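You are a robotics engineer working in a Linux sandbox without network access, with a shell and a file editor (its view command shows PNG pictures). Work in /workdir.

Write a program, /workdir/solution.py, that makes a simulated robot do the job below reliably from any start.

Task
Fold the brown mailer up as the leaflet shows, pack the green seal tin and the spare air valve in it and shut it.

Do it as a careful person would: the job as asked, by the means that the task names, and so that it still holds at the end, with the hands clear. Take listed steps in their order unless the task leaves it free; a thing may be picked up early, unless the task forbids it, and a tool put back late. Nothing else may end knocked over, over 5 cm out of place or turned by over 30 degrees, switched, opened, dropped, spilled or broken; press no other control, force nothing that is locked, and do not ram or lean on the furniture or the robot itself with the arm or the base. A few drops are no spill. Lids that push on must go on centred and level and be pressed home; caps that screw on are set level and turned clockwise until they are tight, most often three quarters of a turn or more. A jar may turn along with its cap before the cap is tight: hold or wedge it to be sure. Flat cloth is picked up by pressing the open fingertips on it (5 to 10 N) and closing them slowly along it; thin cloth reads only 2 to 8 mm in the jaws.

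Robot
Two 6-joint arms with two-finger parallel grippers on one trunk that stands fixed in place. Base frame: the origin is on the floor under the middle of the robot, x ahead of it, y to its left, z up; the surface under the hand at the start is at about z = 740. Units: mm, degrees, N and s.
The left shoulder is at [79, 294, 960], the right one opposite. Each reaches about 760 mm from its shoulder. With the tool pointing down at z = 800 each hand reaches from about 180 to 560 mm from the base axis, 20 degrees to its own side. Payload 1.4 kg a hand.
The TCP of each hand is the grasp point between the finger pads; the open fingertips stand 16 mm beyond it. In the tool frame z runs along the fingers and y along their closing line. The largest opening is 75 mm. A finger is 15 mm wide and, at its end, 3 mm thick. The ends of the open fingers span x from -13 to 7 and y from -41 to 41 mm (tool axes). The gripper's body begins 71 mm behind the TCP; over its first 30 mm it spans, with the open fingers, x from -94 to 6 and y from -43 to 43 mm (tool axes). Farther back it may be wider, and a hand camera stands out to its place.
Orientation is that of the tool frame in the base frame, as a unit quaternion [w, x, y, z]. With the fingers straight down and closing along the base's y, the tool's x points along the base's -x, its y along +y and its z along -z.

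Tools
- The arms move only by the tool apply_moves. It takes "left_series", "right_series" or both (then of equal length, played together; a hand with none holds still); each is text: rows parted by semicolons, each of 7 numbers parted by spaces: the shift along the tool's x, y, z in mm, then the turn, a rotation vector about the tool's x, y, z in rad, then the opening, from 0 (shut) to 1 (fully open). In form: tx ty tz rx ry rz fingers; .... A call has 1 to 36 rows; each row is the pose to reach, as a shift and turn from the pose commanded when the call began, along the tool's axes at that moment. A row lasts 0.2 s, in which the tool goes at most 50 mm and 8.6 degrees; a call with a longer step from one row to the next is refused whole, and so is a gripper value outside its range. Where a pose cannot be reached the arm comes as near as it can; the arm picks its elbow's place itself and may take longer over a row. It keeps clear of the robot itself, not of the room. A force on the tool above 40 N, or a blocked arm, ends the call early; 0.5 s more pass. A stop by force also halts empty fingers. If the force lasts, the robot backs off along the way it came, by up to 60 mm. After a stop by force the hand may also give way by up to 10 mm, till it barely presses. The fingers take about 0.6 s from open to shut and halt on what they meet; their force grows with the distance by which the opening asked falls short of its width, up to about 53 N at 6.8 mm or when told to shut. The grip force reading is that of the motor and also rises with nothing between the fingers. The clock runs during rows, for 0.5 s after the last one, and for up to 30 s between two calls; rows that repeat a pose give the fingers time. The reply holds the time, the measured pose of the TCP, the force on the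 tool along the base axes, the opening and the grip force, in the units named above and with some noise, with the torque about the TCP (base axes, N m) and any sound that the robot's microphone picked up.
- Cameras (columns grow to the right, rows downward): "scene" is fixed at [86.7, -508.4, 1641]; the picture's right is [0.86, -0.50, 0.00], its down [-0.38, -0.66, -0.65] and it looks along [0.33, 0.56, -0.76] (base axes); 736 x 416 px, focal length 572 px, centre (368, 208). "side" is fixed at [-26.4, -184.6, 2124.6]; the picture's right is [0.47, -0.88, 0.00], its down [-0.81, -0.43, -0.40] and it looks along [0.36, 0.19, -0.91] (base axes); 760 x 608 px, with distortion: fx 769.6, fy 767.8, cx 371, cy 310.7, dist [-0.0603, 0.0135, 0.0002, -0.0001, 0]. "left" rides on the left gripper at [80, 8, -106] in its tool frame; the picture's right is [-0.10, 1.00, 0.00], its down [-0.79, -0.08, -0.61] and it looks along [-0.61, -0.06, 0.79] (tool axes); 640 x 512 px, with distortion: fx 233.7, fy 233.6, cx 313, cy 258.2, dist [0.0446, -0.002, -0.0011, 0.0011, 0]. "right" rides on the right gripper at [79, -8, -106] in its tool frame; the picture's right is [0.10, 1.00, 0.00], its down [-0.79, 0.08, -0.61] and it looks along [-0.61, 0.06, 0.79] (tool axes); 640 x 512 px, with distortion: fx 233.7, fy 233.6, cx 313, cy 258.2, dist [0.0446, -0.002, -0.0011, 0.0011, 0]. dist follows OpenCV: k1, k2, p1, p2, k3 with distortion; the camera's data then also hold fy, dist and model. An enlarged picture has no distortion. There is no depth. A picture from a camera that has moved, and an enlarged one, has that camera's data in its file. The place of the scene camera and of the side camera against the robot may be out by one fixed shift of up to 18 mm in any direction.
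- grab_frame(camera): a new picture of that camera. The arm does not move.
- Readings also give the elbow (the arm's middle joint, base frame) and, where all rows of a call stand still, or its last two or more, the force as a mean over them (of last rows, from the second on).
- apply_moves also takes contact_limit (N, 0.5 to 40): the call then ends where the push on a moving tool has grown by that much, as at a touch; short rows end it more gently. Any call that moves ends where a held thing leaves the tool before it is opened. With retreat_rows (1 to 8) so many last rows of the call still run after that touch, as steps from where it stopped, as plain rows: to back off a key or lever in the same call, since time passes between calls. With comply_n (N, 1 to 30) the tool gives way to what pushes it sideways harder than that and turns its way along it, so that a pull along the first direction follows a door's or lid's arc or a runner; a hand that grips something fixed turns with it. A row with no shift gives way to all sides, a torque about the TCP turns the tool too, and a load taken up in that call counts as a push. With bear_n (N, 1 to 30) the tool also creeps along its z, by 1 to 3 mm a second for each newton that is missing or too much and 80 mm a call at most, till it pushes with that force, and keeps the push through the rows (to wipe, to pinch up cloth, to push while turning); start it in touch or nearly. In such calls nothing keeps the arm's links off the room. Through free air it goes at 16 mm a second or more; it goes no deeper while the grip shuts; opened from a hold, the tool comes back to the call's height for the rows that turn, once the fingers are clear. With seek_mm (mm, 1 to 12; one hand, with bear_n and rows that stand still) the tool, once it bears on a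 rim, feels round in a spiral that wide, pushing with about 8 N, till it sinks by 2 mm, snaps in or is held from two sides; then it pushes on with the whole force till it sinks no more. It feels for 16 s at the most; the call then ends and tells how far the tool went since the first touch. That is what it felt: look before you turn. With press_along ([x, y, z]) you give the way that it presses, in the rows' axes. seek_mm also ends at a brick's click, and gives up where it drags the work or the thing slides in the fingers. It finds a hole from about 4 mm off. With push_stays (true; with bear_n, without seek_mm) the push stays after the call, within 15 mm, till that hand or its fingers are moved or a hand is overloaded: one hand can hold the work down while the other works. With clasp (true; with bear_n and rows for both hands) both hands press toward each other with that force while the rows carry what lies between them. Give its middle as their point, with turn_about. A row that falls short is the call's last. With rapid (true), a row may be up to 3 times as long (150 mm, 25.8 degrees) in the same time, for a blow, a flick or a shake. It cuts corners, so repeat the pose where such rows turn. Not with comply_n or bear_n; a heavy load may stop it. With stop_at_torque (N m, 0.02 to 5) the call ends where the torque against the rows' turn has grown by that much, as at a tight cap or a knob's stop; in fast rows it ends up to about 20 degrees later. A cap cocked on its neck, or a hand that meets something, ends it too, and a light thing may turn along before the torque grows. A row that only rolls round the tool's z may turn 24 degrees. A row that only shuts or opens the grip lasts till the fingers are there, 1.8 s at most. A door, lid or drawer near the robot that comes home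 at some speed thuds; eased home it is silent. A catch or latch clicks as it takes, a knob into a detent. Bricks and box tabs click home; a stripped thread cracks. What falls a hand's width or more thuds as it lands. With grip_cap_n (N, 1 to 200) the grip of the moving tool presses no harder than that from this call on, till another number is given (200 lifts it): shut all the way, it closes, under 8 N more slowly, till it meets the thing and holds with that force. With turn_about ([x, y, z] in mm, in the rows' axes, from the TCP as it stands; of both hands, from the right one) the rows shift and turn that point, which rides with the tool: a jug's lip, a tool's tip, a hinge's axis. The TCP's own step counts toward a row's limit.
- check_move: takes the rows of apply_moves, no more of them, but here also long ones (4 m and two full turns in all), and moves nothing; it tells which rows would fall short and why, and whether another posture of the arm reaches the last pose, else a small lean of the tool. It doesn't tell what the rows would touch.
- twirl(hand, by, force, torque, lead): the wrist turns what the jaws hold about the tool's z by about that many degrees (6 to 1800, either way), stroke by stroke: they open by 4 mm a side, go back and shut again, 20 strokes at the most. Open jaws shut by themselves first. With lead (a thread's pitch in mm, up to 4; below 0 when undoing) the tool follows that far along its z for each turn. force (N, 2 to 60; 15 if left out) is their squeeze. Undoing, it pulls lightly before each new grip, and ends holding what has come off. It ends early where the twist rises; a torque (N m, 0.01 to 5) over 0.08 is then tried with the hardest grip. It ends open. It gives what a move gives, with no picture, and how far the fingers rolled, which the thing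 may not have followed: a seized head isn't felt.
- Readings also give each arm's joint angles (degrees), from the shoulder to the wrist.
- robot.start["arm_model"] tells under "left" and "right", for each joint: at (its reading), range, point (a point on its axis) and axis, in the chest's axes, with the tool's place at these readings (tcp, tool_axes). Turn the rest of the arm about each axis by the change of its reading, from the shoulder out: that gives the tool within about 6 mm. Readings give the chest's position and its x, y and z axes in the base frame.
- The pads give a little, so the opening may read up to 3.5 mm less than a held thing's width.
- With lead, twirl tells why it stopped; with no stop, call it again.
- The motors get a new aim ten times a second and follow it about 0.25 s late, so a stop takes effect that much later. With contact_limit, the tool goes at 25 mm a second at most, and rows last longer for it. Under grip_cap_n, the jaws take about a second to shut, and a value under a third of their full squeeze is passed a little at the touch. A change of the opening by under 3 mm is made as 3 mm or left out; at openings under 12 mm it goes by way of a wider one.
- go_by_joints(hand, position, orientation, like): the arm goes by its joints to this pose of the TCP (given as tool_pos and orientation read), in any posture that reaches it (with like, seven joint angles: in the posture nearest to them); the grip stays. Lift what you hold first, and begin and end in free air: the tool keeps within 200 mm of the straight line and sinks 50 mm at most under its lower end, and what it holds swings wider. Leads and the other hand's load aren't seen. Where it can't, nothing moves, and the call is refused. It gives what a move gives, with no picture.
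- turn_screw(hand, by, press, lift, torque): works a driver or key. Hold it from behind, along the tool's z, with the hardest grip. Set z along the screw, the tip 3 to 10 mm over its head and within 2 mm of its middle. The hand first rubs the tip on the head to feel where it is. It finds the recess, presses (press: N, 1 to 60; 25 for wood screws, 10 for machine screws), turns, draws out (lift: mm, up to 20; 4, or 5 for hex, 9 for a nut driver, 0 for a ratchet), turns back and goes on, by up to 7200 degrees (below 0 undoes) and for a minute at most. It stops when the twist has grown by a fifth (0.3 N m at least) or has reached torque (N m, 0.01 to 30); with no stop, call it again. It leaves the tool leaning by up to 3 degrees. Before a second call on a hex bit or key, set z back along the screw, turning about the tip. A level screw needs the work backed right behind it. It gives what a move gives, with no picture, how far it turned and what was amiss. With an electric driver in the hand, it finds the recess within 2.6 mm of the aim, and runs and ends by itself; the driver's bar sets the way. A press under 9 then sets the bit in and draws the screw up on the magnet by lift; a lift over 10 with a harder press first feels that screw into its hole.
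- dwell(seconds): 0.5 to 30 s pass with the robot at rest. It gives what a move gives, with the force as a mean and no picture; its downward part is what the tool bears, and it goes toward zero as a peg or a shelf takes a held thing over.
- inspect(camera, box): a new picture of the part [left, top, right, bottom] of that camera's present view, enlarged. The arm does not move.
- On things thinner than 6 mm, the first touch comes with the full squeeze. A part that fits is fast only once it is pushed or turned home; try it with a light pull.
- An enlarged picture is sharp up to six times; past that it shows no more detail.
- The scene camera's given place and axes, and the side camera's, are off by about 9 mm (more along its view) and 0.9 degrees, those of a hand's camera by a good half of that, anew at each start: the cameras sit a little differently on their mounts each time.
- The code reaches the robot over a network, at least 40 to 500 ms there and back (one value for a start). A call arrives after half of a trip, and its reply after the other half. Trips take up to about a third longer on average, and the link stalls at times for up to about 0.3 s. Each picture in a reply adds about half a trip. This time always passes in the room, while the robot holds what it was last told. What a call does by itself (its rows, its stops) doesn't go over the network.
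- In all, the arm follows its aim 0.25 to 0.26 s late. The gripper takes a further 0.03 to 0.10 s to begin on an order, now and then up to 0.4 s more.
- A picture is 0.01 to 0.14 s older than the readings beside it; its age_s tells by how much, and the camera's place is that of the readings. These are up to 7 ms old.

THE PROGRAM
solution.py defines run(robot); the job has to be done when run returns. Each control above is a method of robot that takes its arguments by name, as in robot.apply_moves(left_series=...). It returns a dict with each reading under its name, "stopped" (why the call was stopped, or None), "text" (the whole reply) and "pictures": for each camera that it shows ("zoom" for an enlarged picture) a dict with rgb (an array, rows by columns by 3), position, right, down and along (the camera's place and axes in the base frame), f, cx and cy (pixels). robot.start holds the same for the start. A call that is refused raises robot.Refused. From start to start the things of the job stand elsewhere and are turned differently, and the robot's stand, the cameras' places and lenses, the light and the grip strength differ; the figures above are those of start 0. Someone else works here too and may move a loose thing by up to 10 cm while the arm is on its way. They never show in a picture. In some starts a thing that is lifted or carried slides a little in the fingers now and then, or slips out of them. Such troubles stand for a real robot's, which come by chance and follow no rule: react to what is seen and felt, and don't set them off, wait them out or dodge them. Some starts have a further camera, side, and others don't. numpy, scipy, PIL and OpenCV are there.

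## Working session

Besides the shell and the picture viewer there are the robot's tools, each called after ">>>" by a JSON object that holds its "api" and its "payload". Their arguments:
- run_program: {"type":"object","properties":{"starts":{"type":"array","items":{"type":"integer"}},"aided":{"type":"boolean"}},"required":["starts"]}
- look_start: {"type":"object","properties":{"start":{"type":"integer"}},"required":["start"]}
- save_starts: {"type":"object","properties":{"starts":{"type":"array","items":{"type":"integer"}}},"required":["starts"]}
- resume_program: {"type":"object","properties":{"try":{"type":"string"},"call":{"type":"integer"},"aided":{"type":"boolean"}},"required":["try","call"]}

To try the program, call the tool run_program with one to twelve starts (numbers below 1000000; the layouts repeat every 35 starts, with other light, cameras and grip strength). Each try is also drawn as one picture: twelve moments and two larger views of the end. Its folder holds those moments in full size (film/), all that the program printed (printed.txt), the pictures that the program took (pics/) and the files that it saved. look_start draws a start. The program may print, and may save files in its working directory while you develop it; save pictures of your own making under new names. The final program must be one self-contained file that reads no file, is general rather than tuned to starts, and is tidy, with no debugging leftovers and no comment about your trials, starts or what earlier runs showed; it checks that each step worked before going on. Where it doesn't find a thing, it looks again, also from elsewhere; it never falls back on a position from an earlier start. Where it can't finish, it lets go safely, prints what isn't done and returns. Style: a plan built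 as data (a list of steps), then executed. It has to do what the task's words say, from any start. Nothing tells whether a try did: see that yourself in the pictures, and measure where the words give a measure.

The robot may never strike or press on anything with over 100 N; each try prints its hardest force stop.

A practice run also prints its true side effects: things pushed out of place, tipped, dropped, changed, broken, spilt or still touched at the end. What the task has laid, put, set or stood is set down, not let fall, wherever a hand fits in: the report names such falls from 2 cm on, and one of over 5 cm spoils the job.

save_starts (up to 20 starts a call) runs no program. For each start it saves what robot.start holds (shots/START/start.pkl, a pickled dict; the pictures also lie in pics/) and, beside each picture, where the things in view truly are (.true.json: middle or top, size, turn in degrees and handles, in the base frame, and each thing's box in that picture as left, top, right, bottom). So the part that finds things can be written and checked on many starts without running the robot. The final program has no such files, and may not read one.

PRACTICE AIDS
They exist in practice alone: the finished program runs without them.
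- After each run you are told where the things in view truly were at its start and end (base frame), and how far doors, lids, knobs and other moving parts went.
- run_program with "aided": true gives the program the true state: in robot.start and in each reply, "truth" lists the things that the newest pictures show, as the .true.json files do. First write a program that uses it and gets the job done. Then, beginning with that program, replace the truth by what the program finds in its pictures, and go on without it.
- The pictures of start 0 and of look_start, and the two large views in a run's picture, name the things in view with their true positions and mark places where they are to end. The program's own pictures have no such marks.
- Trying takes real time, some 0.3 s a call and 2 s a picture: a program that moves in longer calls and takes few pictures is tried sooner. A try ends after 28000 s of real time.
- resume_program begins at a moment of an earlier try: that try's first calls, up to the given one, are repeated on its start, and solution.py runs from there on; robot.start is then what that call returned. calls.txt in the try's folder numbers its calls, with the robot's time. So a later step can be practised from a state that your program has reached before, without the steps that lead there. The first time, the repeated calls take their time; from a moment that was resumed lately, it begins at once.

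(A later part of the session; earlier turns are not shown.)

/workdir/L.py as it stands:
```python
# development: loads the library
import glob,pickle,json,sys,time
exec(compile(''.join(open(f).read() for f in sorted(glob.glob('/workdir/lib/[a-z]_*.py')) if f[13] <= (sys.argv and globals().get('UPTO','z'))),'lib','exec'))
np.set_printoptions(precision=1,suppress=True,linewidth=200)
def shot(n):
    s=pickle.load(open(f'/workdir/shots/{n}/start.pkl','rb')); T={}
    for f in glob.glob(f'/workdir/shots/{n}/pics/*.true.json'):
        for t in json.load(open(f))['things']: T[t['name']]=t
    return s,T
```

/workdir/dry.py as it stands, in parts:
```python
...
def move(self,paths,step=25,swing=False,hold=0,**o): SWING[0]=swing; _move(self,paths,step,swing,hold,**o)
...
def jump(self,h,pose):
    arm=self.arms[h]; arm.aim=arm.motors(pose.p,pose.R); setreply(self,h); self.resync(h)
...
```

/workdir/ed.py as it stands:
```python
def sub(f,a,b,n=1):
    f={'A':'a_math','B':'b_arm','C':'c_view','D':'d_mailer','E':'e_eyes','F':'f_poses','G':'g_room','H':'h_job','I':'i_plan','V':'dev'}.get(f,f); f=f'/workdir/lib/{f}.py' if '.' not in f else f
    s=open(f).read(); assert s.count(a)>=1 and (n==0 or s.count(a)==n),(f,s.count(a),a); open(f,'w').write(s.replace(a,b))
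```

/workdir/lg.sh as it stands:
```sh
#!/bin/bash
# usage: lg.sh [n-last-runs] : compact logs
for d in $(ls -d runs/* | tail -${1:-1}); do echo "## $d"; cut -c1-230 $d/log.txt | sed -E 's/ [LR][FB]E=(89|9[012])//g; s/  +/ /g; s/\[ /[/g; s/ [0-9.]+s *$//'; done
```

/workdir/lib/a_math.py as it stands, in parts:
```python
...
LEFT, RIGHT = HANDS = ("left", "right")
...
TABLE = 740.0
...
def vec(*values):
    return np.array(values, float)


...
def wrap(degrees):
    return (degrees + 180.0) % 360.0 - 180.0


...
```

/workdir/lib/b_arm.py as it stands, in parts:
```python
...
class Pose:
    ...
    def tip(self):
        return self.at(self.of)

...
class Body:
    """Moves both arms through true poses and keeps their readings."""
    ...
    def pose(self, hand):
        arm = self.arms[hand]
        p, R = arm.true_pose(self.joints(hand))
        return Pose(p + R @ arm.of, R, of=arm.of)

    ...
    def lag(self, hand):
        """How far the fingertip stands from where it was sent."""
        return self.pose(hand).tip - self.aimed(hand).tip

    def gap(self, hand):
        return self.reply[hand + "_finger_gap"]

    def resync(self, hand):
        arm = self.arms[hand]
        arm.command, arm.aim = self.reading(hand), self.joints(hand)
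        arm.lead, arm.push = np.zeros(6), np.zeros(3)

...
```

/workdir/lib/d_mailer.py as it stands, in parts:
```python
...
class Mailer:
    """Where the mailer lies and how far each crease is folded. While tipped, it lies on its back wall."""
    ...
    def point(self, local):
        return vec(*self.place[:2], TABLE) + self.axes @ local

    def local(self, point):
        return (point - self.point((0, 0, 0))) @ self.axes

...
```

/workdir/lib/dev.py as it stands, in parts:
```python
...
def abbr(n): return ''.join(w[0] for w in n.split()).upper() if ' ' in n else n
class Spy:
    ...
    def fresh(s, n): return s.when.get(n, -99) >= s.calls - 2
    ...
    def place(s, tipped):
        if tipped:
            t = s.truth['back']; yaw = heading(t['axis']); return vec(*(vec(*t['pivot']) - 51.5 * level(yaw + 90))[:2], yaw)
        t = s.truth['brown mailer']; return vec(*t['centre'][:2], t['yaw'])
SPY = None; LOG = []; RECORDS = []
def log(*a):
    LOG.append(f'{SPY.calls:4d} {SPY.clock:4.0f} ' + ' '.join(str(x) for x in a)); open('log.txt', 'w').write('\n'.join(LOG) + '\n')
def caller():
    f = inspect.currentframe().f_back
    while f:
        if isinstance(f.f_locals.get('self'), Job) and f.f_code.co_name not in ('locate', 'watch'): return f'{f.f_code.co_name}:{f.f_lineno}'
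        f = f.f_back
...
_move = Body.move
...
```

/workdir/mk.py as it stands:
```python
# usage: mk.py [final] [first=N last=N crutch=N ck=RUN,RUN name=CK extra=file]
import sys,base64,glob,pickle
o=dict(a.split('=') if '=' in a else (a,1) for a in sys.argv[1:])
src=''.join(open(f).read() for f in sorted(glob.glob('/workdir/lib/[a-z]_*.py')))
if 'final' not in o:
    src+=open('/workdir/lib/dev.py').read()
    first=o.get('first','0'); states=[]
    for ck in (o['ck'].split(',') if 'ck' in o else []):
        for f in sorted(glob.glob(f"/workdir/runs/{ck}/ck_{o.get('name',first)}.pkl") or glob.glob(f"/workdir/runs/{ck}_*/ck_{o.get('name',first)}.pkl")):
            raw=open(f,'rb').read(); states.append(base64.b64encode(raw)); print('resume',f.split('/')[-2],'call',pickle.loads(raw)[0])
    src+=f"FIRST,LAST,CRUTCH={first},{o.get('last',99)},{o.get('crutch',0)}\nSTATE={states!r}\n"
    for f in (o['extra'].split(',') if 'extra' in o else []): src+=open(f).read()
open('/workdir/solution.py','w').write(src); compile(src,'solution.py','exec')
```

```bash
cd /workdir && cat > x/t.py <<'E'
# generic tracer: set T=(functions), TH=(hands), TNM=(angle names), SPLIT, CAM
T=(); TH=HANDS; TNM=(); SPLIT=True; CAM='scene'
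def tr(tag):
    b, m = JOB.body, JOB.mailer
    SPY.grab_frame(camera=CAM)
    F = lambda h: (vec(*b.reply[h + '_wrist_force']) @ m.axes).round().astype(int)
    P = Mailer(SPY.place(m.tipped)); P.place += GAUGE
    log(tag, *[f"{h[0]}{P.local(b.pose(h).tip).round().astype(int)} lag{(b.lag(h) @ m.axes).round().astype(int)} F{F(h)} g{b.gap(h):.0f}" for h in TH],
        *[f"{abbr(n)}={SPY.truth[n]['now']:.0f}" + ('' if SPY.fresh(n) else '?') for n in TNM if n in SPY.truth], 'd', m.local(P.point((0, 0, 0)))[:2].round().astype(int), f"{wrap(P.place[2] - m.place[2]):.0f}", f"t{SPY.truth['brown mailer']['tilt']}" if not m.tipped and SPY.truth['brown mailer']['tilt'] > 1 else '')
GAUGE = np.zeros(3)
_fit2 = fit_mailer
def fit_mailer(views, guess, loose, *more):
    m = _fit2(views, guess, loose, *more)
    if SPY.truth and not GAUGE.any(): GAUGE[:] = m.place - SPY.place(guess.tipped); GAUGE[2] = wrap(GAUGE[2])
    return m
def move_split(self, paths, *a, **k):
    c = caller()
    if not (c and c.split(':')[0] in T and inspect.currentframe().f_back.f_code.co_name != 'settle'): return _move(self, paths, *a, **k)
    paths = {h: p if isinstance(p, list) else [p] for h, p in paths.items()}; n = max(map(len, paths.values()))
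    if not SPLIT or n == 1:
        _move(self, paths, *a, **k); return tr(c[-4:])
    for i in range(n):
        _move(self, {h: p[min(i, len(p) - 1)] for h, p in paths.items()}, *a, **(k if i == n - 1 else {**k, 'hold': 0})); tr(f'{c[-4:]}.{i}')
Body.move = move_split
E
cat > x/e.py <<'E'
T=('scoop_front_edge',); TH=(LEFT,); TNM=('back','front'); CAM='right'
E
python3 mk.py first=4 last=5 ck=102 extra=x/t.py,x/e.py
```

```text
resume 102_start0 call 108
resume 102_start1 call 141
resume 102_start3 call 120
resume 102_start5 call 107
resume 102_start6 call 126
```

>>> {"api": "resume_program", "payload": {"try": "102_start5", "call": 107, "aided": true}}

```text
start 5: the program ran to its end; ended at 233 s after 39 calls; force stops 0; side effects: none; picture: runs/103_start5/film.png
truly, at the start (base frame, mm): brown mailer middle [429.0, -55.0, 741.0], turned -80.0 degrees; green seal tin middle [387.0, 261.0, 748.0], turned 145.0 degrees; brown mailer inside top [433.0, -54.0, 743.0], turned -80.0 degrees; spare air valve middle [538.0, -284.0, 749.0], turned 16.0 degrees; brown mailer left front ear middle [330.0, 41.0, 741.0], turned to -0.0 degrees (shut 90.0, open 0.0); brown mailer left wall top middle [401.0, 100.0, 741.0], turned to -0.0 degrees (shut 90.0, open 0.0); brown mailer left outer wall middle [407.0, 67.0, 741.0], turned to -0.0 degrees (shut 90.0, open 0.0); brown mailer left inner wall middle [395.0, 133.0, 741.0], turned to -0.0 degrees (shut 90.0, open 0.0); brown mailer front wall middle [348.0, -69.0, 741.0], turned to 0.0 degrees (shut 90.0, open 0.0); brown mailer left back ear middle [488.0, 70.0, 741.0], turned to 0.0 degrees (shut 90.0, open 0.0); brown mailer back wall middle [510.0, -41.0, 741.0], turned to -0.0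 degrees (shut 90.0, open 0.0); brown mailer right front ear middle [369.0, -180.0, 741.0], turned to -0.0 degrees (shut 90.0, open 0.0); brown mailer right outer wall middle [451.0, -177.0, 741.0], turned to -0.0 degrees (shut 90.0, open 0.0); brown mailer left lid wing middle [570.0, 76.0, 741.0], turned to 0.0 degrees (shut 90.0, open 0.0); brown mailer right inner wall middle [463.0, -243.0, 741.0], turned to -0.0 degrees (shut 90.0, open 0.0); brown mailer right wall top middle [457.0, -210.0, 741.0], turned to -0.0 degrees (shut 90.0, open 0.0)
truly, at the end (base frame, mm): brown mailer middle [424.0, -105.0, 791.0], turned 178.0 degrees; green seal tin middle [387.0, 261.0, 748.0], turned 145.0 degrees; brown mailer inside top [424.0, -107.0, 788.0], turned 178.0 degrees; spare air valve middle [402.0, -435.0, 749.0], turned 2.0 degrees; brown mailer right lid wing middle [316.0, -226.0, 742.0], turned to 0.1 degrees (shut 90.0, open 0.0); brown mailer right front ear middle [313.0, -79.0, 869.0], turned to 0.1 degrees (shut 90.0, open 0.0); brown mailer right outer wall middle [300.0, -100.0, 791.0], turned to -1.1 degrees (shut 90.0, open 0.0); brown mailer lid middle [420.0, -229.0, 742.0], turned to 0.4 degrees (shut 90.0, open 0.0); brown mailer right back ear middle [311.0, -144.0, 742.0], turned to -0.0 degrees (shut 90.0, open 0.0); brown mailer right wall top middle [267.0, -98.0, 791.0], turned to -0.1 degrees (shut 90.0, open 0.0); brown mailer front wall middle [425.0, -82.0, 870.0], turned to -1.1 degrees (shut 90.0, open 0.0); brown mailer tuck flap middle [418.0, -306.0, 742.0], turned to 0.0 degrees (shut 90.0, open 0.0); brown mailer right inner wall middle [234.0, -97.0, 791.0], turned to -0.1 degrees (shut 90.0, open 0.0); brown mailer back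 wall middle [423.0, -149.0, 742.0], turned to 74.2 degrees (shut 90.0, open 0.0); brown mailer left lid wing middle [525.0, -233.0, 742.0], turned to 1.2 degrees (shut 90.0, open 0.0); brown mailer left front ear middle [538.0, -86.0, 869.0], turned to 0.0 degrees (shut 90.0, open 0.0)
truly, parts that move: brown mailer left front ear turns from 90 (shut) to 0 (open) degrees: -0 at the start, -0 to -0 on the way, 0 at the end; brown mailer left wall top turns from 90 (shut) to 0 (open) degrees: -0 at the start, -0 to -0 on the way, -0 at the end; brown mailer left outer wall turns from 90 (shut) to 0 (open) degrees: -0 at the start, -2.4 to 0.5 on the way, -0.3 at the end; brown mailer left inner wall turns from 90 (shut) to 0 (open) degrees: -0 at the start, -0 to -0 on the way, 0 at the end; brown mailer front wall turns from 90 (shut) to 0 (open) degrees: 0 at the start, -10 to 7 on the way, -1.1 at the end; brown mailer left back ear turns from 90 (shut) to 0 (open) degrees: 0 at the start, -0.3 to 0.1 on the way, 0.1 at the end; brown mailer back wall turns from 90 (shut) to 0 (open) degrees: -0 at the start, -0 to 137.5 on the way, 74.2 at the end; brown mailer right front ear turns from 90 (shut) to 0 (open) degrees: -0 at the start, -0 to 0.1 on the way, 0.1 at the end
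DONE 232s
```

```bash
cd /workdir; ./lg.sh | head -40
```

```text
## runs/103_start5
 107 178 == 4 raise the back wall
 110 179 loc raise_back:1363 [423 -43 -179] err [-0.9 1.9 0. ] back=-0(-0) mis 0.00
 115 187 loc raise_back:1368 [424 -42 -179] err [-2.4 2.1 -0.2] back=-0(-2) mis 0.00
 122 200 loc raise_back:1368 [424 -42 -179] err [-2.4 2.3 -0.1] back=6(-0) mis 0.00
 124 203 1409 l[27 -133 27] lag[0 -2 2] F[6 -4 1] g0 back=6 front=1 d [-1 0] 0 
 126 205 1410.0 l[23 -124 9] lag[-3 0 1] F[6 -4 2] g0 back=6 front=1 d [-1 0] 0 
 128 206 1410.1 l[24 -119 1] lag[-2 0 1] F[7 -4 3] g0 back=6 front=1 d [-1 0] 0 
 130 208 1411.0 l[25 -112 1] lag[-1 -2 0] F[-7 1 -2] g0 back=6 front=1 d [-1 0] 0 
 132 209 1411.1 l[25 -107 15] lag[-1 4 -1] F[-6 1 -3] g0 back=12 front=1 d [-1 0] 0 
 134 211 1411.2 l[26 -100 34] lag[0 1 -3] F[-6 1 -4] g0 back=16 front=1 d [-1 0] 0 
 136 213 1413 l[29 -80 52] lag[3 -11 -11] F[-6 -3 -3] g0 back=28 front=5 d [-1 0] 0 
 138 213 loc scoop_front_edge:1415 [424 -42 -179] err [-7.5 -23.4 -1.8] front=5 back=29(-2) mis 0.01 0.2s BAD
 146 232 loc raise_back:1387 [426 -67 178] err [-1.2 1.3 -0.2] back=74(-0) mis 0.00
 146 232 PRINT DONE
```

```bash
cd /workdir && cat > x/e.py <<'E'
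T=('raise_front',); TH=(RIGHT,); TNM=('back','front'); CAM='left'
E
python3 mk.py first=5 last=6 ck=102 extra=x/t.py,x/e.py
```

```text
resume 102_start0 call 137
resume 102_start1 call 217
resume 102_start3 call 266
resume 102_start5 call 171
resume 102_start6 call 155
```

>>> {"api": "resume_program", "payload": {"try": "102_start1", "call": 217, "aided": true}}

```text
start 1: the program ran to its end; ended at 420 s after 74 calls; force stops 2, the hardest at 44 N; side effects: none; picture: runs/104_start1/film.png
truly, at the start (base frame, mm): brown mailer middle [463.0, 10.0, 741.0], turned -89.0 degrees; green seal tin middle [416.0, 336.0, 748.0], turned -95.0 degrees; brown mailer inside top [467.0, 10.0, 743.0], turned -89.0 degrees; spare air valve middle [572.0, -295.0, 749.0], turned 50.0 degrees; brown mailer left front ear middle [381.0, 121.0, 741.0], turned to -0.0 degrees (shut 90.0, open 0.0); brown mailer left wall top middle [461.0, 168.0, 741.0], turned to -0.0 degrees (shut 90.0, open 0.0); brown mailer left outer wall middle [461.0, 134.0, 741.0], turned to -0.0 degrees (shut 90.0, open 0.0); brown mailer left inner wall middle [461.0, 201.0, 741.0], turned to -0.0 degrees (shut 90.0, open 0.0); brown mailer front wall middle [381.0, 9.0, 741.0], turned to 0.0 degrees (shut 90.0, open 0.0); brown mailer left back ear middle [542.0, 123.0, 741.0], turned to 0.0 degrees (shut 90.0, open 0.0); brown mailer right front ear middle [383.0, -104.0, 741.0], turned to -0.0 degrees (shut 90.0, open 0.0); brown mailer back wall middle [545.0, 11.0, 741.0], turned to -0.0 degrees (shut 90.0, open 0.0); brown mailer right inner wall middle [465.0, -181.0, 741.0], turned to -0.0 degrees (shut 90.0, open 0.0); brown mailer right outer wall middle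 [464.0, -114.0, 741.0], turned to -0.0 degrees (shut 90.0, open 0.0); brown mailer left lid wing middle [624.0, 116.0, 741.0], turned to 0.0 degrees (shut 90.0, open 0.0); brown mailer right wall top middle [464.0, -148.0, 741.0], turned to -0.0 degrees (shut 90.0, open 0.0)
truly, at the end (base frame, mm): brown mailer middle [396.0, -220.0, 741.0], turned -151.0 degrees; green seal tin middle [416.0, 336.0, 748.0], turned -95.0 degrees; brown mailer inside top [398.0, -224.0, 743.0], turned -151.0 degrees; spare air valve middle [397.0, -426.0, 749.0], turned 0.0 degrees; brown mailer right front ear middle [263.0, -212.0, 763.0], turned to 0.7 degrees (shut 90.0, open 0.0); brown mailer front wall middle [362.0, -157.0, 764.0], turned to 48.1 degrees (shut 90.0, open 0.0); brown mailer right outer wall middle [287.0, -279.0, 742.0], turned to 0.5 degrees (shut 90.0, open 0.0); brown mailer right wall top middle [257.0, -295.0, 742.0], turned to -0.2 degrees (shut 90.0, open 0.0); brown mailer right back ear middle [328.0, -330.0, 768.0], turned to 0.4 degrees (shut 90.0, open 0.0); brown mailer right lid wing middle [353.0, -359.0, 841.0], turned to 0.3 degrees (shut 90.0, open 0.0); brown mailer right inner wall middle [228.0, -311.0, 742.0], turned to -0.2 degrees (shut 90.0, open 0.0); brown mailer back wall middle [427.0, -277.0, 769.0], turned to 63.2 degrees (shut 90.0, open 0.0); brown mailer lid middle [444.0, -309.0, 840.0], turned to -0.1 degrees (shut 90.0, open 0.0); brown mailer left front ear middle [461.0, -104.0, 763.0], turned to -0.0 degrees (shut 90.0, open 0.0); brown mailer tuck flap middle [461.0, -340.0, 909.0], turned to 0.0 degrees (shut 90.0, open 0.0); brown mailer left outer wall middle [505.0, -161.0, 742.0], turned to 0.4 degrees (shut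 90.0, open 0.0)
truly, parts that move: brown mailer left front ear turns from 90 (shut) to 0 (open) degrees: -0 at the start, -0 to 0.1 on the way, -0 at the end; brown mailer left wall top turns from 90 (shut) to 0 (open) degrees: -0 at the start, -0 to 0.2 on the way, 0.2 at the end; brown mailer left outer wall turns from 90 (shut) to 0 (open) degrees: -0 at the start, -1 to 1.1 on the way, 0.4 at the end; brown mailer left inner wall turns from 90 (shut) to 0 (open) degrees: -0 at the start, -0 to -0 on the way, 0 at the end; brown mailer front wall turns from 90 (shut) to 0 (open) degrees: 0 at the start, -4.5 to 85.9 on the way, 48.1 at the end; brown mailer left back ear turns from 90 (shut) to 0 (open) degrees: 0 at the start, -0.1 to 0.9 on the way, 0.1 at the end; brown mailer right front ear turns from 90 (shut) to 0 (open) degrees: -0 at the start, -0.1 to 0.7 on the way, 0.7 at the end; brown mailer back wall turns from 90 (shut) to 0 (open) degrees: -0 at the start, -0 to 135.7 on the way, 63.2 at the end
raise the front wall: stopped in row 2 (right hand): the force on the tool passed its limit at 40 N (the readings are from after the stop); the commanded pose is now the measured one
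raise the front wall: the front wall is not in the jaws
raise the front wall: stopped in row 2 (right hand): the force on the tool passed its limit at 44 N (the readings are from after the stop); the commanded pose is now the measured one
NOT DONE 5 raise the front wall
```

```bash
cd /workdir; ./lg.sh | head -40
```

```text
## runs/104_start1
 217 351 == 5 raise the front wall
 219 351 loc raise_front:1424 [415 -100 -178] err [-4.4 0.3 0.2] back=75(+0) mis 0.00
 221 355 1430 r[43 -10 163] lag[0 -15 -35] F[5 6 -1] g50 back=66 front=-1 d [-3 -5] -2 
 223 356 1431 r[45 22 102] lag[3 -1 -31] F[1 0 3] g50 back=66 front=-1 d [-3 -5] -2 
 229 362 1433 r[40 16 98] lag[0 7 -35] F[-4 -5 -1] g2 back=68 front=-1 d [0 7] 1 
 231 363 1435.0 r[42 18 98] lag[4 18 -28] F[-3 -4 5] g2 back=70 front=7 d [3 1] 2 
 233 364 1435.1 r[40 -4 86] lag[3 16 -27] F[5 -1 14] g3 back=66 front=24 d [3 2] 2 
 235 365 1435.2 r[42 -28 66] lag[-3 15 -31] F[3 2 9] g3 back=66 front=44 d [-5 11] 0 
 237 366 1435.3 r[43 -43 44] lag[-3 18 -34] F[0 0 7] g3 back=66 front=60 d [-5 18] 0 
 239 367 1435.4 r[42 -49 22] lag[-3 21 -35] F[1 -1 6] g3 back=66 front=74 d [-5 20] 0 
 240 369 STOP raise_front:1435 stopped in row 2 (right hand): the force on the tool passed its limit at 40 N (the readings are from after the
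 240 369 PRINT raise the front wall: stopped in row 2 (right hand): the force on the tool passed its limit at 40 N (the readings are from after the stop); the commanded pose is now the measured one
 246 378 1423 r[95 56 150] lag[1 7 0] F[-4 2 2] g75 back=72 front=44 d [38 84] 24 
 248 378 loc raise_front:1424 [381 -185 -154] err [-7.7 33.6 -6.6] front=44(-44) back=72(+34) mis 0.01 0.3s BAD
 250 381 1430 r[45 81 199] lag[2 11 3] F[5 -2 -2] g50 back=72 front=44 d [7 33] 7 
 252 382 1431 r[48 58 133] lag[7 7 1] F[2 1 3] g50 back=72 front=44 d [7 33] 7 
 258 387 1433 r[42 52 132] lag[2 -1 -1] F[-2 1 -1] g0 back=69 front=44 d [6 32] 7 
 258 387 PRINT raise the front wall: the front wall is not in the jaws
 264 396 1423 r[117 94 155] lag[2 -3 5] F[-1 0 1] g75 back=69 front=44 d [6 32] 7 
 266 396 loc raise_front:1424 [382 -184 -154] err [-6.5 -8.2 0.3] front=44(-44) back=69(+1) mis 0.02
 268 400 1430 r[47 -9 197] lag[2 -1 4] F[1 0 2] g49 back=69 front=44 d [-6 -7] -0 
 270 401 1431 r[52 12 131] lag[7 -2 1] F[0 -1 3] g49 back=69 front=44 d [-6 -7] -0 
 276 406 1433 r[50 -39 130] lag[2 1 0] F[-4 0 1] g3 back=61 front=31 d [-9 46] 1 
 278 408 1435.0 r[49 -14 125] lag[4 5 2] F[6 -1 -2] g3 back=61 front=36 d [-5 16] -0 
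 280 409 1435.1 r[49 -30 111] lag[6 5 1] F[0 2 4] g3 back=61 front=47 d [-2 16] -1 
 282 410 1435.2 r[49 -41 94] lag[6 6 0] F[1 2 4] g3 back=61 front=58 d [-2 14] -1 
 284 411 1435.3 r[47 -50 76] lag[6 7 0] F[0 1 4] g3 back=61 front=69 d [-1 14] -1 
 286 412 1435.4 r[47 -54 56] lag[5 8 0] F[0 2 5] g3 back=61 front=81 d [-1 13] -1 
 287 414 STOP raise_front:1435 stopped in row 2 (right hand): the force on the tool passed its limit at 44 N (the readings are from after the
 287 414 PRINT raise the front wall: stopped in row 2 (right hand): the force on the tool passed its limit at 44 N (the readings are from after the stop); the commanded pose is now the measured one
 291 420 PRINT NOT DONE 5 raise the front wall
```

```bash
cd /workdir && cat > /tmp/e.py <<'E'
from ed import sub
sub('H','''            self.body.resync(hand)
            pose = self.body.pose(hand)
            if pose.tip[2] < TABLE + 230:
''','''            pose = self.body.pose(hand)
            if pose.tip[2] < TABLE + 230:
                self.move({hand: pose}, step=10)
''')
sub('B','''                for hand in sent:
                    self.resync(hand)
''','''                for hand in sent:
                    self.resync(hand)
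                    self.arms[hand].adrift |= "force" in stopped
''')
sub('H','''        if away:
            self.move(away, step=40, swing=True)
''','''        if away:
            self.move(away, step=40, swing=True)
        for hand, pose in away.items():
            if np.linalg.norm(self.body.lag(hand)) > 18:
                self.body.jump(hand, pose)
''')
E
PYTHONPATH=. python3 /tmp/e.py; cat > x/e.py <<'E'
T=('square_walls',); TH=(RIGHT,); TNM=('back','front','right front ear','right back ear'); CAM='scene'
E
python3 mk.py first=8 last=9 ck=102 extra=x/t.py,x/e.py
```

```text
resume 102_start0 call 200
resume 102_start3 call 329
resume 102_start5 call 236
resume 102_start6 call 215
```

>>> {"api": "resume_program", "payload": {"try": "102_start6", "call": 215, "aided": true}}

```text
start 6: the program ran to its end; ended at 435 s after 45 calls; force stops 0; side effects: none; picture: runs/105_start6/film.png
truly, at the start (base frame, mm): brown mailer middle [385.0, 5.0, 741.0], turned -42.0 degrees; green seal tin middle [461.0, 377.0, 748.0], turned -12.0 degrees; brown mailer inside top [387.0, 8.0, 743.0], turned -42.0 degrees; spare air valve middle [457.0, -215.0, 749.0], turned 40.0 degrees; brown mailer left back ear middle [355.0, 140.0, 741.0], turned to 0.0 degrees (shut 90.0, open 0.0); brown mailer left lid wing middle [416.0, 195.0, 741.0], turned to 0.0 degrees (shut 90.0, open 0.0); brown mailer left outer wall middle [293.0, 88.0, 741.0], turned to -0.0 degrees (shut 90.0, open 0.0); brown mailer left wall top middle [268.0, 111.0, 741.0], turned to -0.0 degrees (shut 90.0, open 0.0); brown mailer left inner wall middle [243.0, 133.0, 741.0], turned to -0.0 degrees (shut 90.0, open 0.0); brown mailer back wall middle [440.0, 66.0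, 741.0], turned to -0.0 degrees (shut 90.0, open 0.0); brown mailer lid middle [494.0, 125.0, 741.0], turned to -0.0 degrees (shut 90.0, open 0.0); brown mailer left front ear middle [247.0, 20.0, 741.0], turned to -0.0 degrees (shut 90.0, open 0.0); brown mailer tuck flap middle [545.0, 182.0, 741.0], turned to -0.0 degrees (shut 90.0, open 0.0); brown mailer front wall middle [330.0, -56.0, 741.0], turned to 0.0 degrees (shut 90.0, open 0.0); brown mailer right lid wing middle [571.0, 56.0, 741.0], turned to 0.0 degrees (shut 90.0, open 0.0); brown mailer right back ear middle [522.0, -11.0, 741.0], turned to 0.0 degrees (shut 90.0, open 0.0)
truly, at the end (base frame, mm): brown mailer middle [424.0, -1.0, 741.0], turned -94.0 degrees; green seal tin middle [461.0, 377.0, 748.0], turned -12.0 degrees; brown mailer inside top [428.0, -1.0, 743.0], turned -94.0 degrees; spare air valve middle [396.0, -418.0, 749.0], turned 2.0 degrees; brown mailer right front ear middle [383.0, -95.0, 774.0], turned to 72.4 degrees (shut 90.0, open 0.0); brown mailer right back ear middle [456.0, -97.0, 775.0], turned to 80.9 degrees (shut 90.0, open 0.0); brown mailer front wall middle [368.0, 3.0, 771.0], turned to 80.5 degrees (shut 90.0, open 0.0); brown mailer right outer wall middle [416.0, -125.0, 742.0], turned to 0.6 degrees (shut 90.0, open 0.0); brown mailer right wall top middle [414.0, -159.0, 742.0], turned to 0.0 degrees (shut 90.0, open 0.0); brown mailer right lid wing middle [499.0, -110.0, 848.0], turned to 0.0 degrees (shut 90.0, open 0.0); brown mailer right inner wall middle [412.0, -191.0, 742.0], turned to -0.0 degrees (shut 90.0, open 0.0); brown mailer back wall middle [484.0, -5.0, 771.0], turned to 74.4 degrees (shut 90.0, open 0.0); brown mailer lid middle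 [506.0, -6.0, 848.0], turned to -0.3 degrees (shut 90.0, open 0.0); brown mailer left front ear middle [396.0, 94.0, 774.0], turned to 82.5 degrees (shut 90.0, open 0.0); brown mailer tuck flap middle [527.0, -8.0, 922.0], turned to 0.1 degrees (shut 90.0, open 0.0); brown mailer left back ear middle [468.0, 90.0, 775.0], turned to 80.2 degrees (shut 90.0, open 0.0)
truly, parts that move: brown mailer left back ear turns from 90 (shut) to 0 (open) degrees: 0 at the start, -0.2 to 142.5 on the way, 80.2 at the end; brown mailer left lid wing turns from 90 (shut) to 0 (open) degrees: 0 at the start, 0 to 1.3 on the way, 1.3 at the end; brown mailer left outer wall turns from 90 (shut) to 0 (open) degrees: -0 at the start, -1.2 to 1.3 on the way, 0.6 at the end; brown mailer left wall top turns from 90 (shut) to 0 (open) degrees: -0 at the start, -0 to -0 on the way, 0 at the end; brown mailer left inner wall turns from 90 (shut) to 0 (open) degrees: -0 at the start, -0 to -0 on the way, -0 at the end; brown mailer back wall turns from 90 (shut) to 0 (open) degrees: -0 at the start, -0 to 136 on the way, 74.4 at the end; brown mailer lid turns from 90 (shut) to 0 (open) degrees: -0 at the start, -0.4 to 0.9 on the way, -0.3 at the end; brown mailer left front ear turns from 90 (shut) to 0 (open) degrees: -0 at the start, -5.4 to 160.9 on the way, 82.5 at the end
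hold both walls upright: the back wall is not upright
NOT DONE 8 hold both walls upright
```

```bash
cd /workdir; ./lg.sh | head -40; ls runs/105*/pics | tail -30 | tr '\n' ' '
```

```text
## runs/105_start6
 215 389 == 8 hold both walls upright
 217 393 1485 r[96 8 135] lag[0 -1 -4] F[4 -6 -1] g26 back=63 front=86 RFE=76 RBE=81 d [-5 6] 0 
 219 395 1486 r[98 22 34] lag[1 -6 -6] F[-1 0 2] g26 back=63 front=86 RFE=76 RBE=81 d [-5 6] 0 
 225 401 1488 r[97 27 41] lag[1 -1 0] F[0 -1 0] g3 back=63 front=86 RFE=76 d [-5 6] 0 
 227 403 1490.0 r[97 21 39] lag[2 -3 3] F[-3 5 -1] g3 back=72 front=87 RFE=76 d [-4 5] -1 
 229 404 1490.1 r[98 14 33] lag[3 -5 1] F[-3 5 0] g3 back=82 front=87 RFE=76 d [-4 4] -1 
 231 406 1490.2 r[98 15 29] lag[3 0 3] F[2 -3 10] g3 back=86 front=86 RFE=76 d [-4 4] -1 
 233 407 1492 r[94 14 33] lag[-2 1 5] F[0 0 -5] g20 back=73 front=91 RFE=76 RBE=85 d [-4 5] 0 
 235 408 1494 r[100 9 33] lag[5 2 4] F[-3 7 -4] g20 back=73 front=91 RFE=69 RBE=81 d [-4 4] -1 
 241 415 1496 r[95 7 29] lag[0 0 0] F[-2 1 4] g2 back=73 front=91 RFE=70 d [-4 4] -1 
 243 417 1497.0 r[91 9 25] lag[-4 2 1] F[2 -10 21] g3 back=73 front=91 RFE=72 RBE=100 d [-4 4] -1 
 245 418 1497.1 r[86 10 21] lag[-9 3 2] F[-1 -9 27] g5 back=74 front=91 RFE=77 RBE=110 d [-4 4] -1 
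 247 420 1498 r[86 10 21] lag[-9 3 2] F[2 -11 27] g4 back=74 front=91 RFE=77 RBE=110 d [-4 4] -1 
 252 426 1502 r[97 5 22] lag[0 6 3] F[3 -8 27] g2 back=75 front=89 RFE=57 RBE=93 d [-7 8] 1 
 254 426 loc square_walls:1503 [425 0 -93] err [-7.6 -7.5 -0.7] front=89 LFE=82(+9) LBE=80 back=75(-1) RFE=57(+30) mis 0.02
 254 426 PRINT hold both walls upright: the back wall is not upright
 260 435 PRINT NOT DONE 8 hold both walls upright
254_scene.json 254_scene.png 256_scene.json 256_scene.png 262_scene.json 262_scene.png 264_scene.json 264_scene.png 266_scene.json 266_scene.png 268_scene.json 268_scene.png 270_scene.json 270_scene.png 272_scene.json 272_scene.png 278_scene.json 278_scene.png 280_scene.json 280_scene.png 282_scene.json 282_scene.png 284_scene.json 284_scene.png 289_scene.json 289_scene.png 290_left.json 290_left.png 291_right.json 291_right.png 
```

```bash
cd /workdir && cat dry.py | head -120
```

```text
# development: plays the plan kinematically and reports tight clearances.  usage: dry.py first last layouts...
exec(open('/workdir/L.py').read())
import inspect
from clear import cloud, cKDTree
import os; ONLY=os.environ.get('ONLY','').split()
first,last=int(sys.argv[1]),int(sys.argv[2])
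SRC=''.join(open(f).read() for f in sorted(glob.glob('/workdir/lib/[a-z]_*.py'))).split('\n')
def require(c,t): pass
def panel_cloud(name):
    o=np.array(PANELS[name][3],np.float32); g=np.stack(np.meshgrid(np.arange(o[:,0].min(),o[:,0].max()+.1,3),np.arange(o[:,1].min(),o[:,1].max()+.1,3)),-1).reshape(-1,2)
    g=g[[cv2.pointPolygonTest(o,(float(a),float(b)),False)>=0 for a,b in g]]; g=np.r_[g,o,RIMS[name][0,:,:2]]
    return np.c_[g,np.zeros(len(g))]
TREE={n:cKDTree(panel_cloud(n)) for n in PANELS}
def frames(m):
    F={None:(m.axes,m.point((0,0,1.5)))}; angles={**m.angles,'base':m.angles['back']*m.tipped}
    for name,(parent,hinge,axis,_) in PANELS.items():
        (R,p),hinge,fold=F[parent],vec(*hinge,0),about((*axis,0),angles[name]); F[name]=R@fold,p+R@(hinge-fold@hinge)
    return F
def panel_gap(P,only=None):
    best=(1e9,None,0)
    for name,(R,p) in frames(J.mailer).items():
        if name is None or (only and name not in only): continue
        d=TREE[name].query((P-p)@R,distance_upper_bound=30)[0]-1.5; i=d.argmin()
        if d[i]<best[0]: best=(d[i],name,i)
    return best
def leaf_gap(P): return Room(None,0,*ROOMS[n][1:]).leaflet_gap(P).min()
def setreply(b,h):
    arm=b.arms[h]; p,R=arm.forward(arm.aim); x,y,z,w=Rotation.from_matrix(R).as_quat()
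    b.reply[h+'_tool_pos']=p; b.reply[h+'_orientation']=[w,x,y,z]; b.reply[h+'_finger_gap']=max(8,75*arm.opening); b.reply['stopped']=None
def flatcloud(arm,q,opening):
    c=cloud(arm,*arm.true_pose(q),5*round(15*opening)); return np.concatenate(list(c.values())),np.concatenate([[k]*len(v) for k,v in c.items()])
def where():
    return [f for f in inspect.stack() if isinstance(f.frame.f_locals.get('self'),Job) and f.filename=='lib']
def play(self,sent,options):
    n=len(next(iter(sent.values()))); worst={}; M=J.mailer; fr=where(); fn=fr[0].function
    def note(k,v,lim,txt):
        if v<lim and v<worst.get(k,(1e9,))[0]: worst[k]=(v,txt)
    still={h:flatcloud(a,a.aim,a.opening) for h,a in self.arms.items() if h not in sent}
    for i in sorted(set(range(n-1,-1,-2))):
        C=dict(still)
        for h,row in sent.items():
            _,op,q,lead,push=row[i]; C[h]=P,K=flatcloud(self.arms[h],q,op)
            sl=np.minimum(q-JOINT_LOW,JOINT_HIGH-q); note(h[0]+'J',sl.min(),3,f'J{sl.argmin()+1} row {i}/{n}')
            m=K!='finger'; j=P[m,2].argmin(); note(h[0]+'table',P[m,2][j]-TABLE,12,K[m][j]); note(h[0]+'tipz',P[~m,2].min()-TABLE,-3,'')
            low=(P[:,2]<930)&(K!='fore')
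            if low.any(): note(h[0]+'trunk',P[low,0].min()-150,15,'')
            note(h[0]+'leaf',leaf_gap(P),25,'')
            if M is not None and J.holder and J.holder[0]==h and not J.locked and i==n-1 and fn not in ("carry","crease_side"):
                d,name,j=panel_gap(P,(h+" outer",h+" inner")); note(h[0]+"flap",d,10,f"{K[j]}-{name}")
            if M is None or (J.holder and J.holder[0]==h) or fn in ('carry',): continue
            if SWING[0]:
                d,name,j=panel_gap(P); note(h[0]+'swing',d,12,f'{K[j]}-{name} row {i}/{n}')
            elif i==n-1:
                d,name,j=panel_gap(P[m]); note(h[0]+'panel',d,6,f'{K[m][j]}-{name}')
            if M.angles['back']>45 and M.angles['lid']<10 and not M.tipped and fn not in ('hold_lid','fold_wing','fold_flap','tuck_flap'):
                d,name,j=panel_gap(P,('lid','flap','left wing','right wing')); note(h[0]+'lid',d,8,f'{K[j]}-{name} row {i}/{n}')
        d,j=cKDTree(C['left'][0]).query(C['right'][0],distance_upper_bound=60); k=d.argmin()
        if d[k]<60: note('hands',d[k],25,f"{C['left'][1][j[k]]}-{C['right'][1][k]} row {i}/{n}")
    for h,row in sent.items():
        arm=self.arms[h]; arm.command,arm.opening,arm.aim,arm.lead,arm.push=row[-1]; setreply(self,h)
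    ROWS[0]+=n+3; L=fr[0].frame.f_locals
    if fn=='stroke_blank' and '35) for' in SRC[fr[0].lineno-1] and not SWING[0]:
        mid=L['middle']+.9*L['shift']; M.place[2]=wrap(M.place[2]+.85*L['angle']*(len(sent)==2)); M.place[:2]=(mid-M.axes@BLANK_MIDDLE)[:2]
    if fn=='pry_front_edge': M.angles['back']=5
    if fn=='click_side' and 'squeeze' in L: self.clicks+=1
    if ONLY: worst={k:v for k,v in worst.items() if any(o in k for o in ONLY)}
    if worst: print('  ',STEP[0],'<'.join(f'{f.function}:{f.lineno}' for f in fr[:2]),'; '.join(f'{k} {v:.0f} {t}' for k,(v,t) in worst.items()))
Body.play=play; _move=Body.move; SWING=[0]; STEP=[0]
def move(self,paths,step=25,swing=False,hold=0,**o): SWING[0]=swing; _move(self,paths,step,swing,hold,**o)
Body.move=move
def jump(self,h,pose):
    arm=self.arms[h]; arm.aim=arm.motors(pose.p,pose.R); setreply(self,h); self.resync(h)
Body.jump=jump; Body.wait=lambda s,t: ROWS.__setitem__(0,ROWS[0]+5*t)
class V:
    card=table=0
    def from_above(s,*a): return [0]
Eyes.look=Eyes.grab=lambda s,h:V(); Eyes.find_mount=Eyes.sight_blank=lambda *a:True; Eyes.miss=[]
def locate(self,*loose):
    self.follow()
    if self.holder: self.attach(self.holder[0])
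Job.locate=locate
def match_blank(e,y): return (J.mailer or Mailer([*T['brown mailer']['centre'][:2],T['brown mailer']['yaw']])),1
real_table=find_table
def find_table(v): return EDGE
ROOMS=pickle.load(open('/workdir/rooms.pkl','rb'))
for n,v in {2:(500,126,5),8:(435,130,-9),11:(489,229,15),18:(538,102,-1),12:(557,233,3),20:(473,226,9),21:(552,233,6),34:(491,192,0),0:(602,177,14),22:(660,330,0),23:(504,220,-6),29:(620,130,0),32:(680,240,0),25:(660,268,-3),26:(620,130,15),4:(480,230,0)}.items(): ROOMS[n]=(0,vec(*v[:2],TABLE),v[2])
def find_leaflet(v,e): return ROOMS[n][1:]
ITEM={}
def find_thing(v,name):
    fr=where()[0]
    if fr.function=='find' and J.seen.get(name) is not None: ITEM[name]=J.seen[name],(ITEM[name][1] if np.linalg.norm(J.seen[name]-ITEM[name][0])<1 else 0)
    return (0,*ITEM[name])
class Fake: Refused=Failed
_np_sort=np.sort
for n in map(int,sys.argv[3:]):
    s,T=shot(n); Fake.start=s; ROWS=[0]; LEAF=T.get('leaflet'); EDGE=_edge=None
    EDGE=real_table([View(s['pictures'][c]) for c in ('scene','left','right')])
    for name,k in ((TIN,'green seal tin'),(VALVE,'spare air valve')): ITEM[name]=(vec(*T[k]['centre'][:2]),T[k]['yaw']) if k in T else (vec(400,-450),0)
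    print('layout',n,'edge',EDGE,ITEM,ROOMS[n][1:])
    J=Job(Fake); J.body.reply=dict(s); J.eyes.sightings=[]
    for i,st in enumerate(PLAN[:last]):
        STEP[0]=i
        if i<first: 
            import io,contextlib
            with contextlib.redirect_stdout(io.StringIO()): st.action(J,*st.arguments)
        else: st.action(J,*st.arguments)
    print('   time',round(ROWS[0]*0.2))
```

```bash
cd /workdir && cat L.py; grep -l locates.pkl *.py x/*.py /tmp/*.py 2>/dev/null; cat t4.py | head -30
```

```text
# development: loads the library
import glob,pickle,json,sys,time
exec(compile(''.join(open(f).read() for f in sorted(glob.glob('/workdir/lib/[a-z]_*.py')) if f[13] <= (sys.argv and globals().get('UPTO','z'))),'lib','exec'))
np.set_printoptions(precision=1,suppress=True,linewidth=200)
def shot(n):
    s=pickle.load(open(f'/workdir/shots/{n}/start.pkl','rb')); T={}
    for f in glob.glob(f'/workdir/shots/{n}/pics/*.true.json'):
        for t in json.load(open(f))['things']: T[t['name']]=t
    return s,T
solution.py
from L import *
arms={h:Arm(h) for h in HANDS}
for e,x,y,f in ((150,435,130,-9),(156,500,126,5),(189,474,172,-3),(166,489,229,15),(181,473,226,9),(192,538,102,-1),(246,602,177,14),(249,590,249,0),(297,620,130,0),(345,684,220,3)):
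    R=Room(arms,e,vec(x,y,TABLE),f); t0=time.time(); out=[]
    for n in STATIONS:
        p=R.station(n); out.append(f'{p.round().astype(int)}{R.spare(n,p).min():.0f}')
    print((e,x,y,f),*out,f'{time.time()-t0:.1f}')
```

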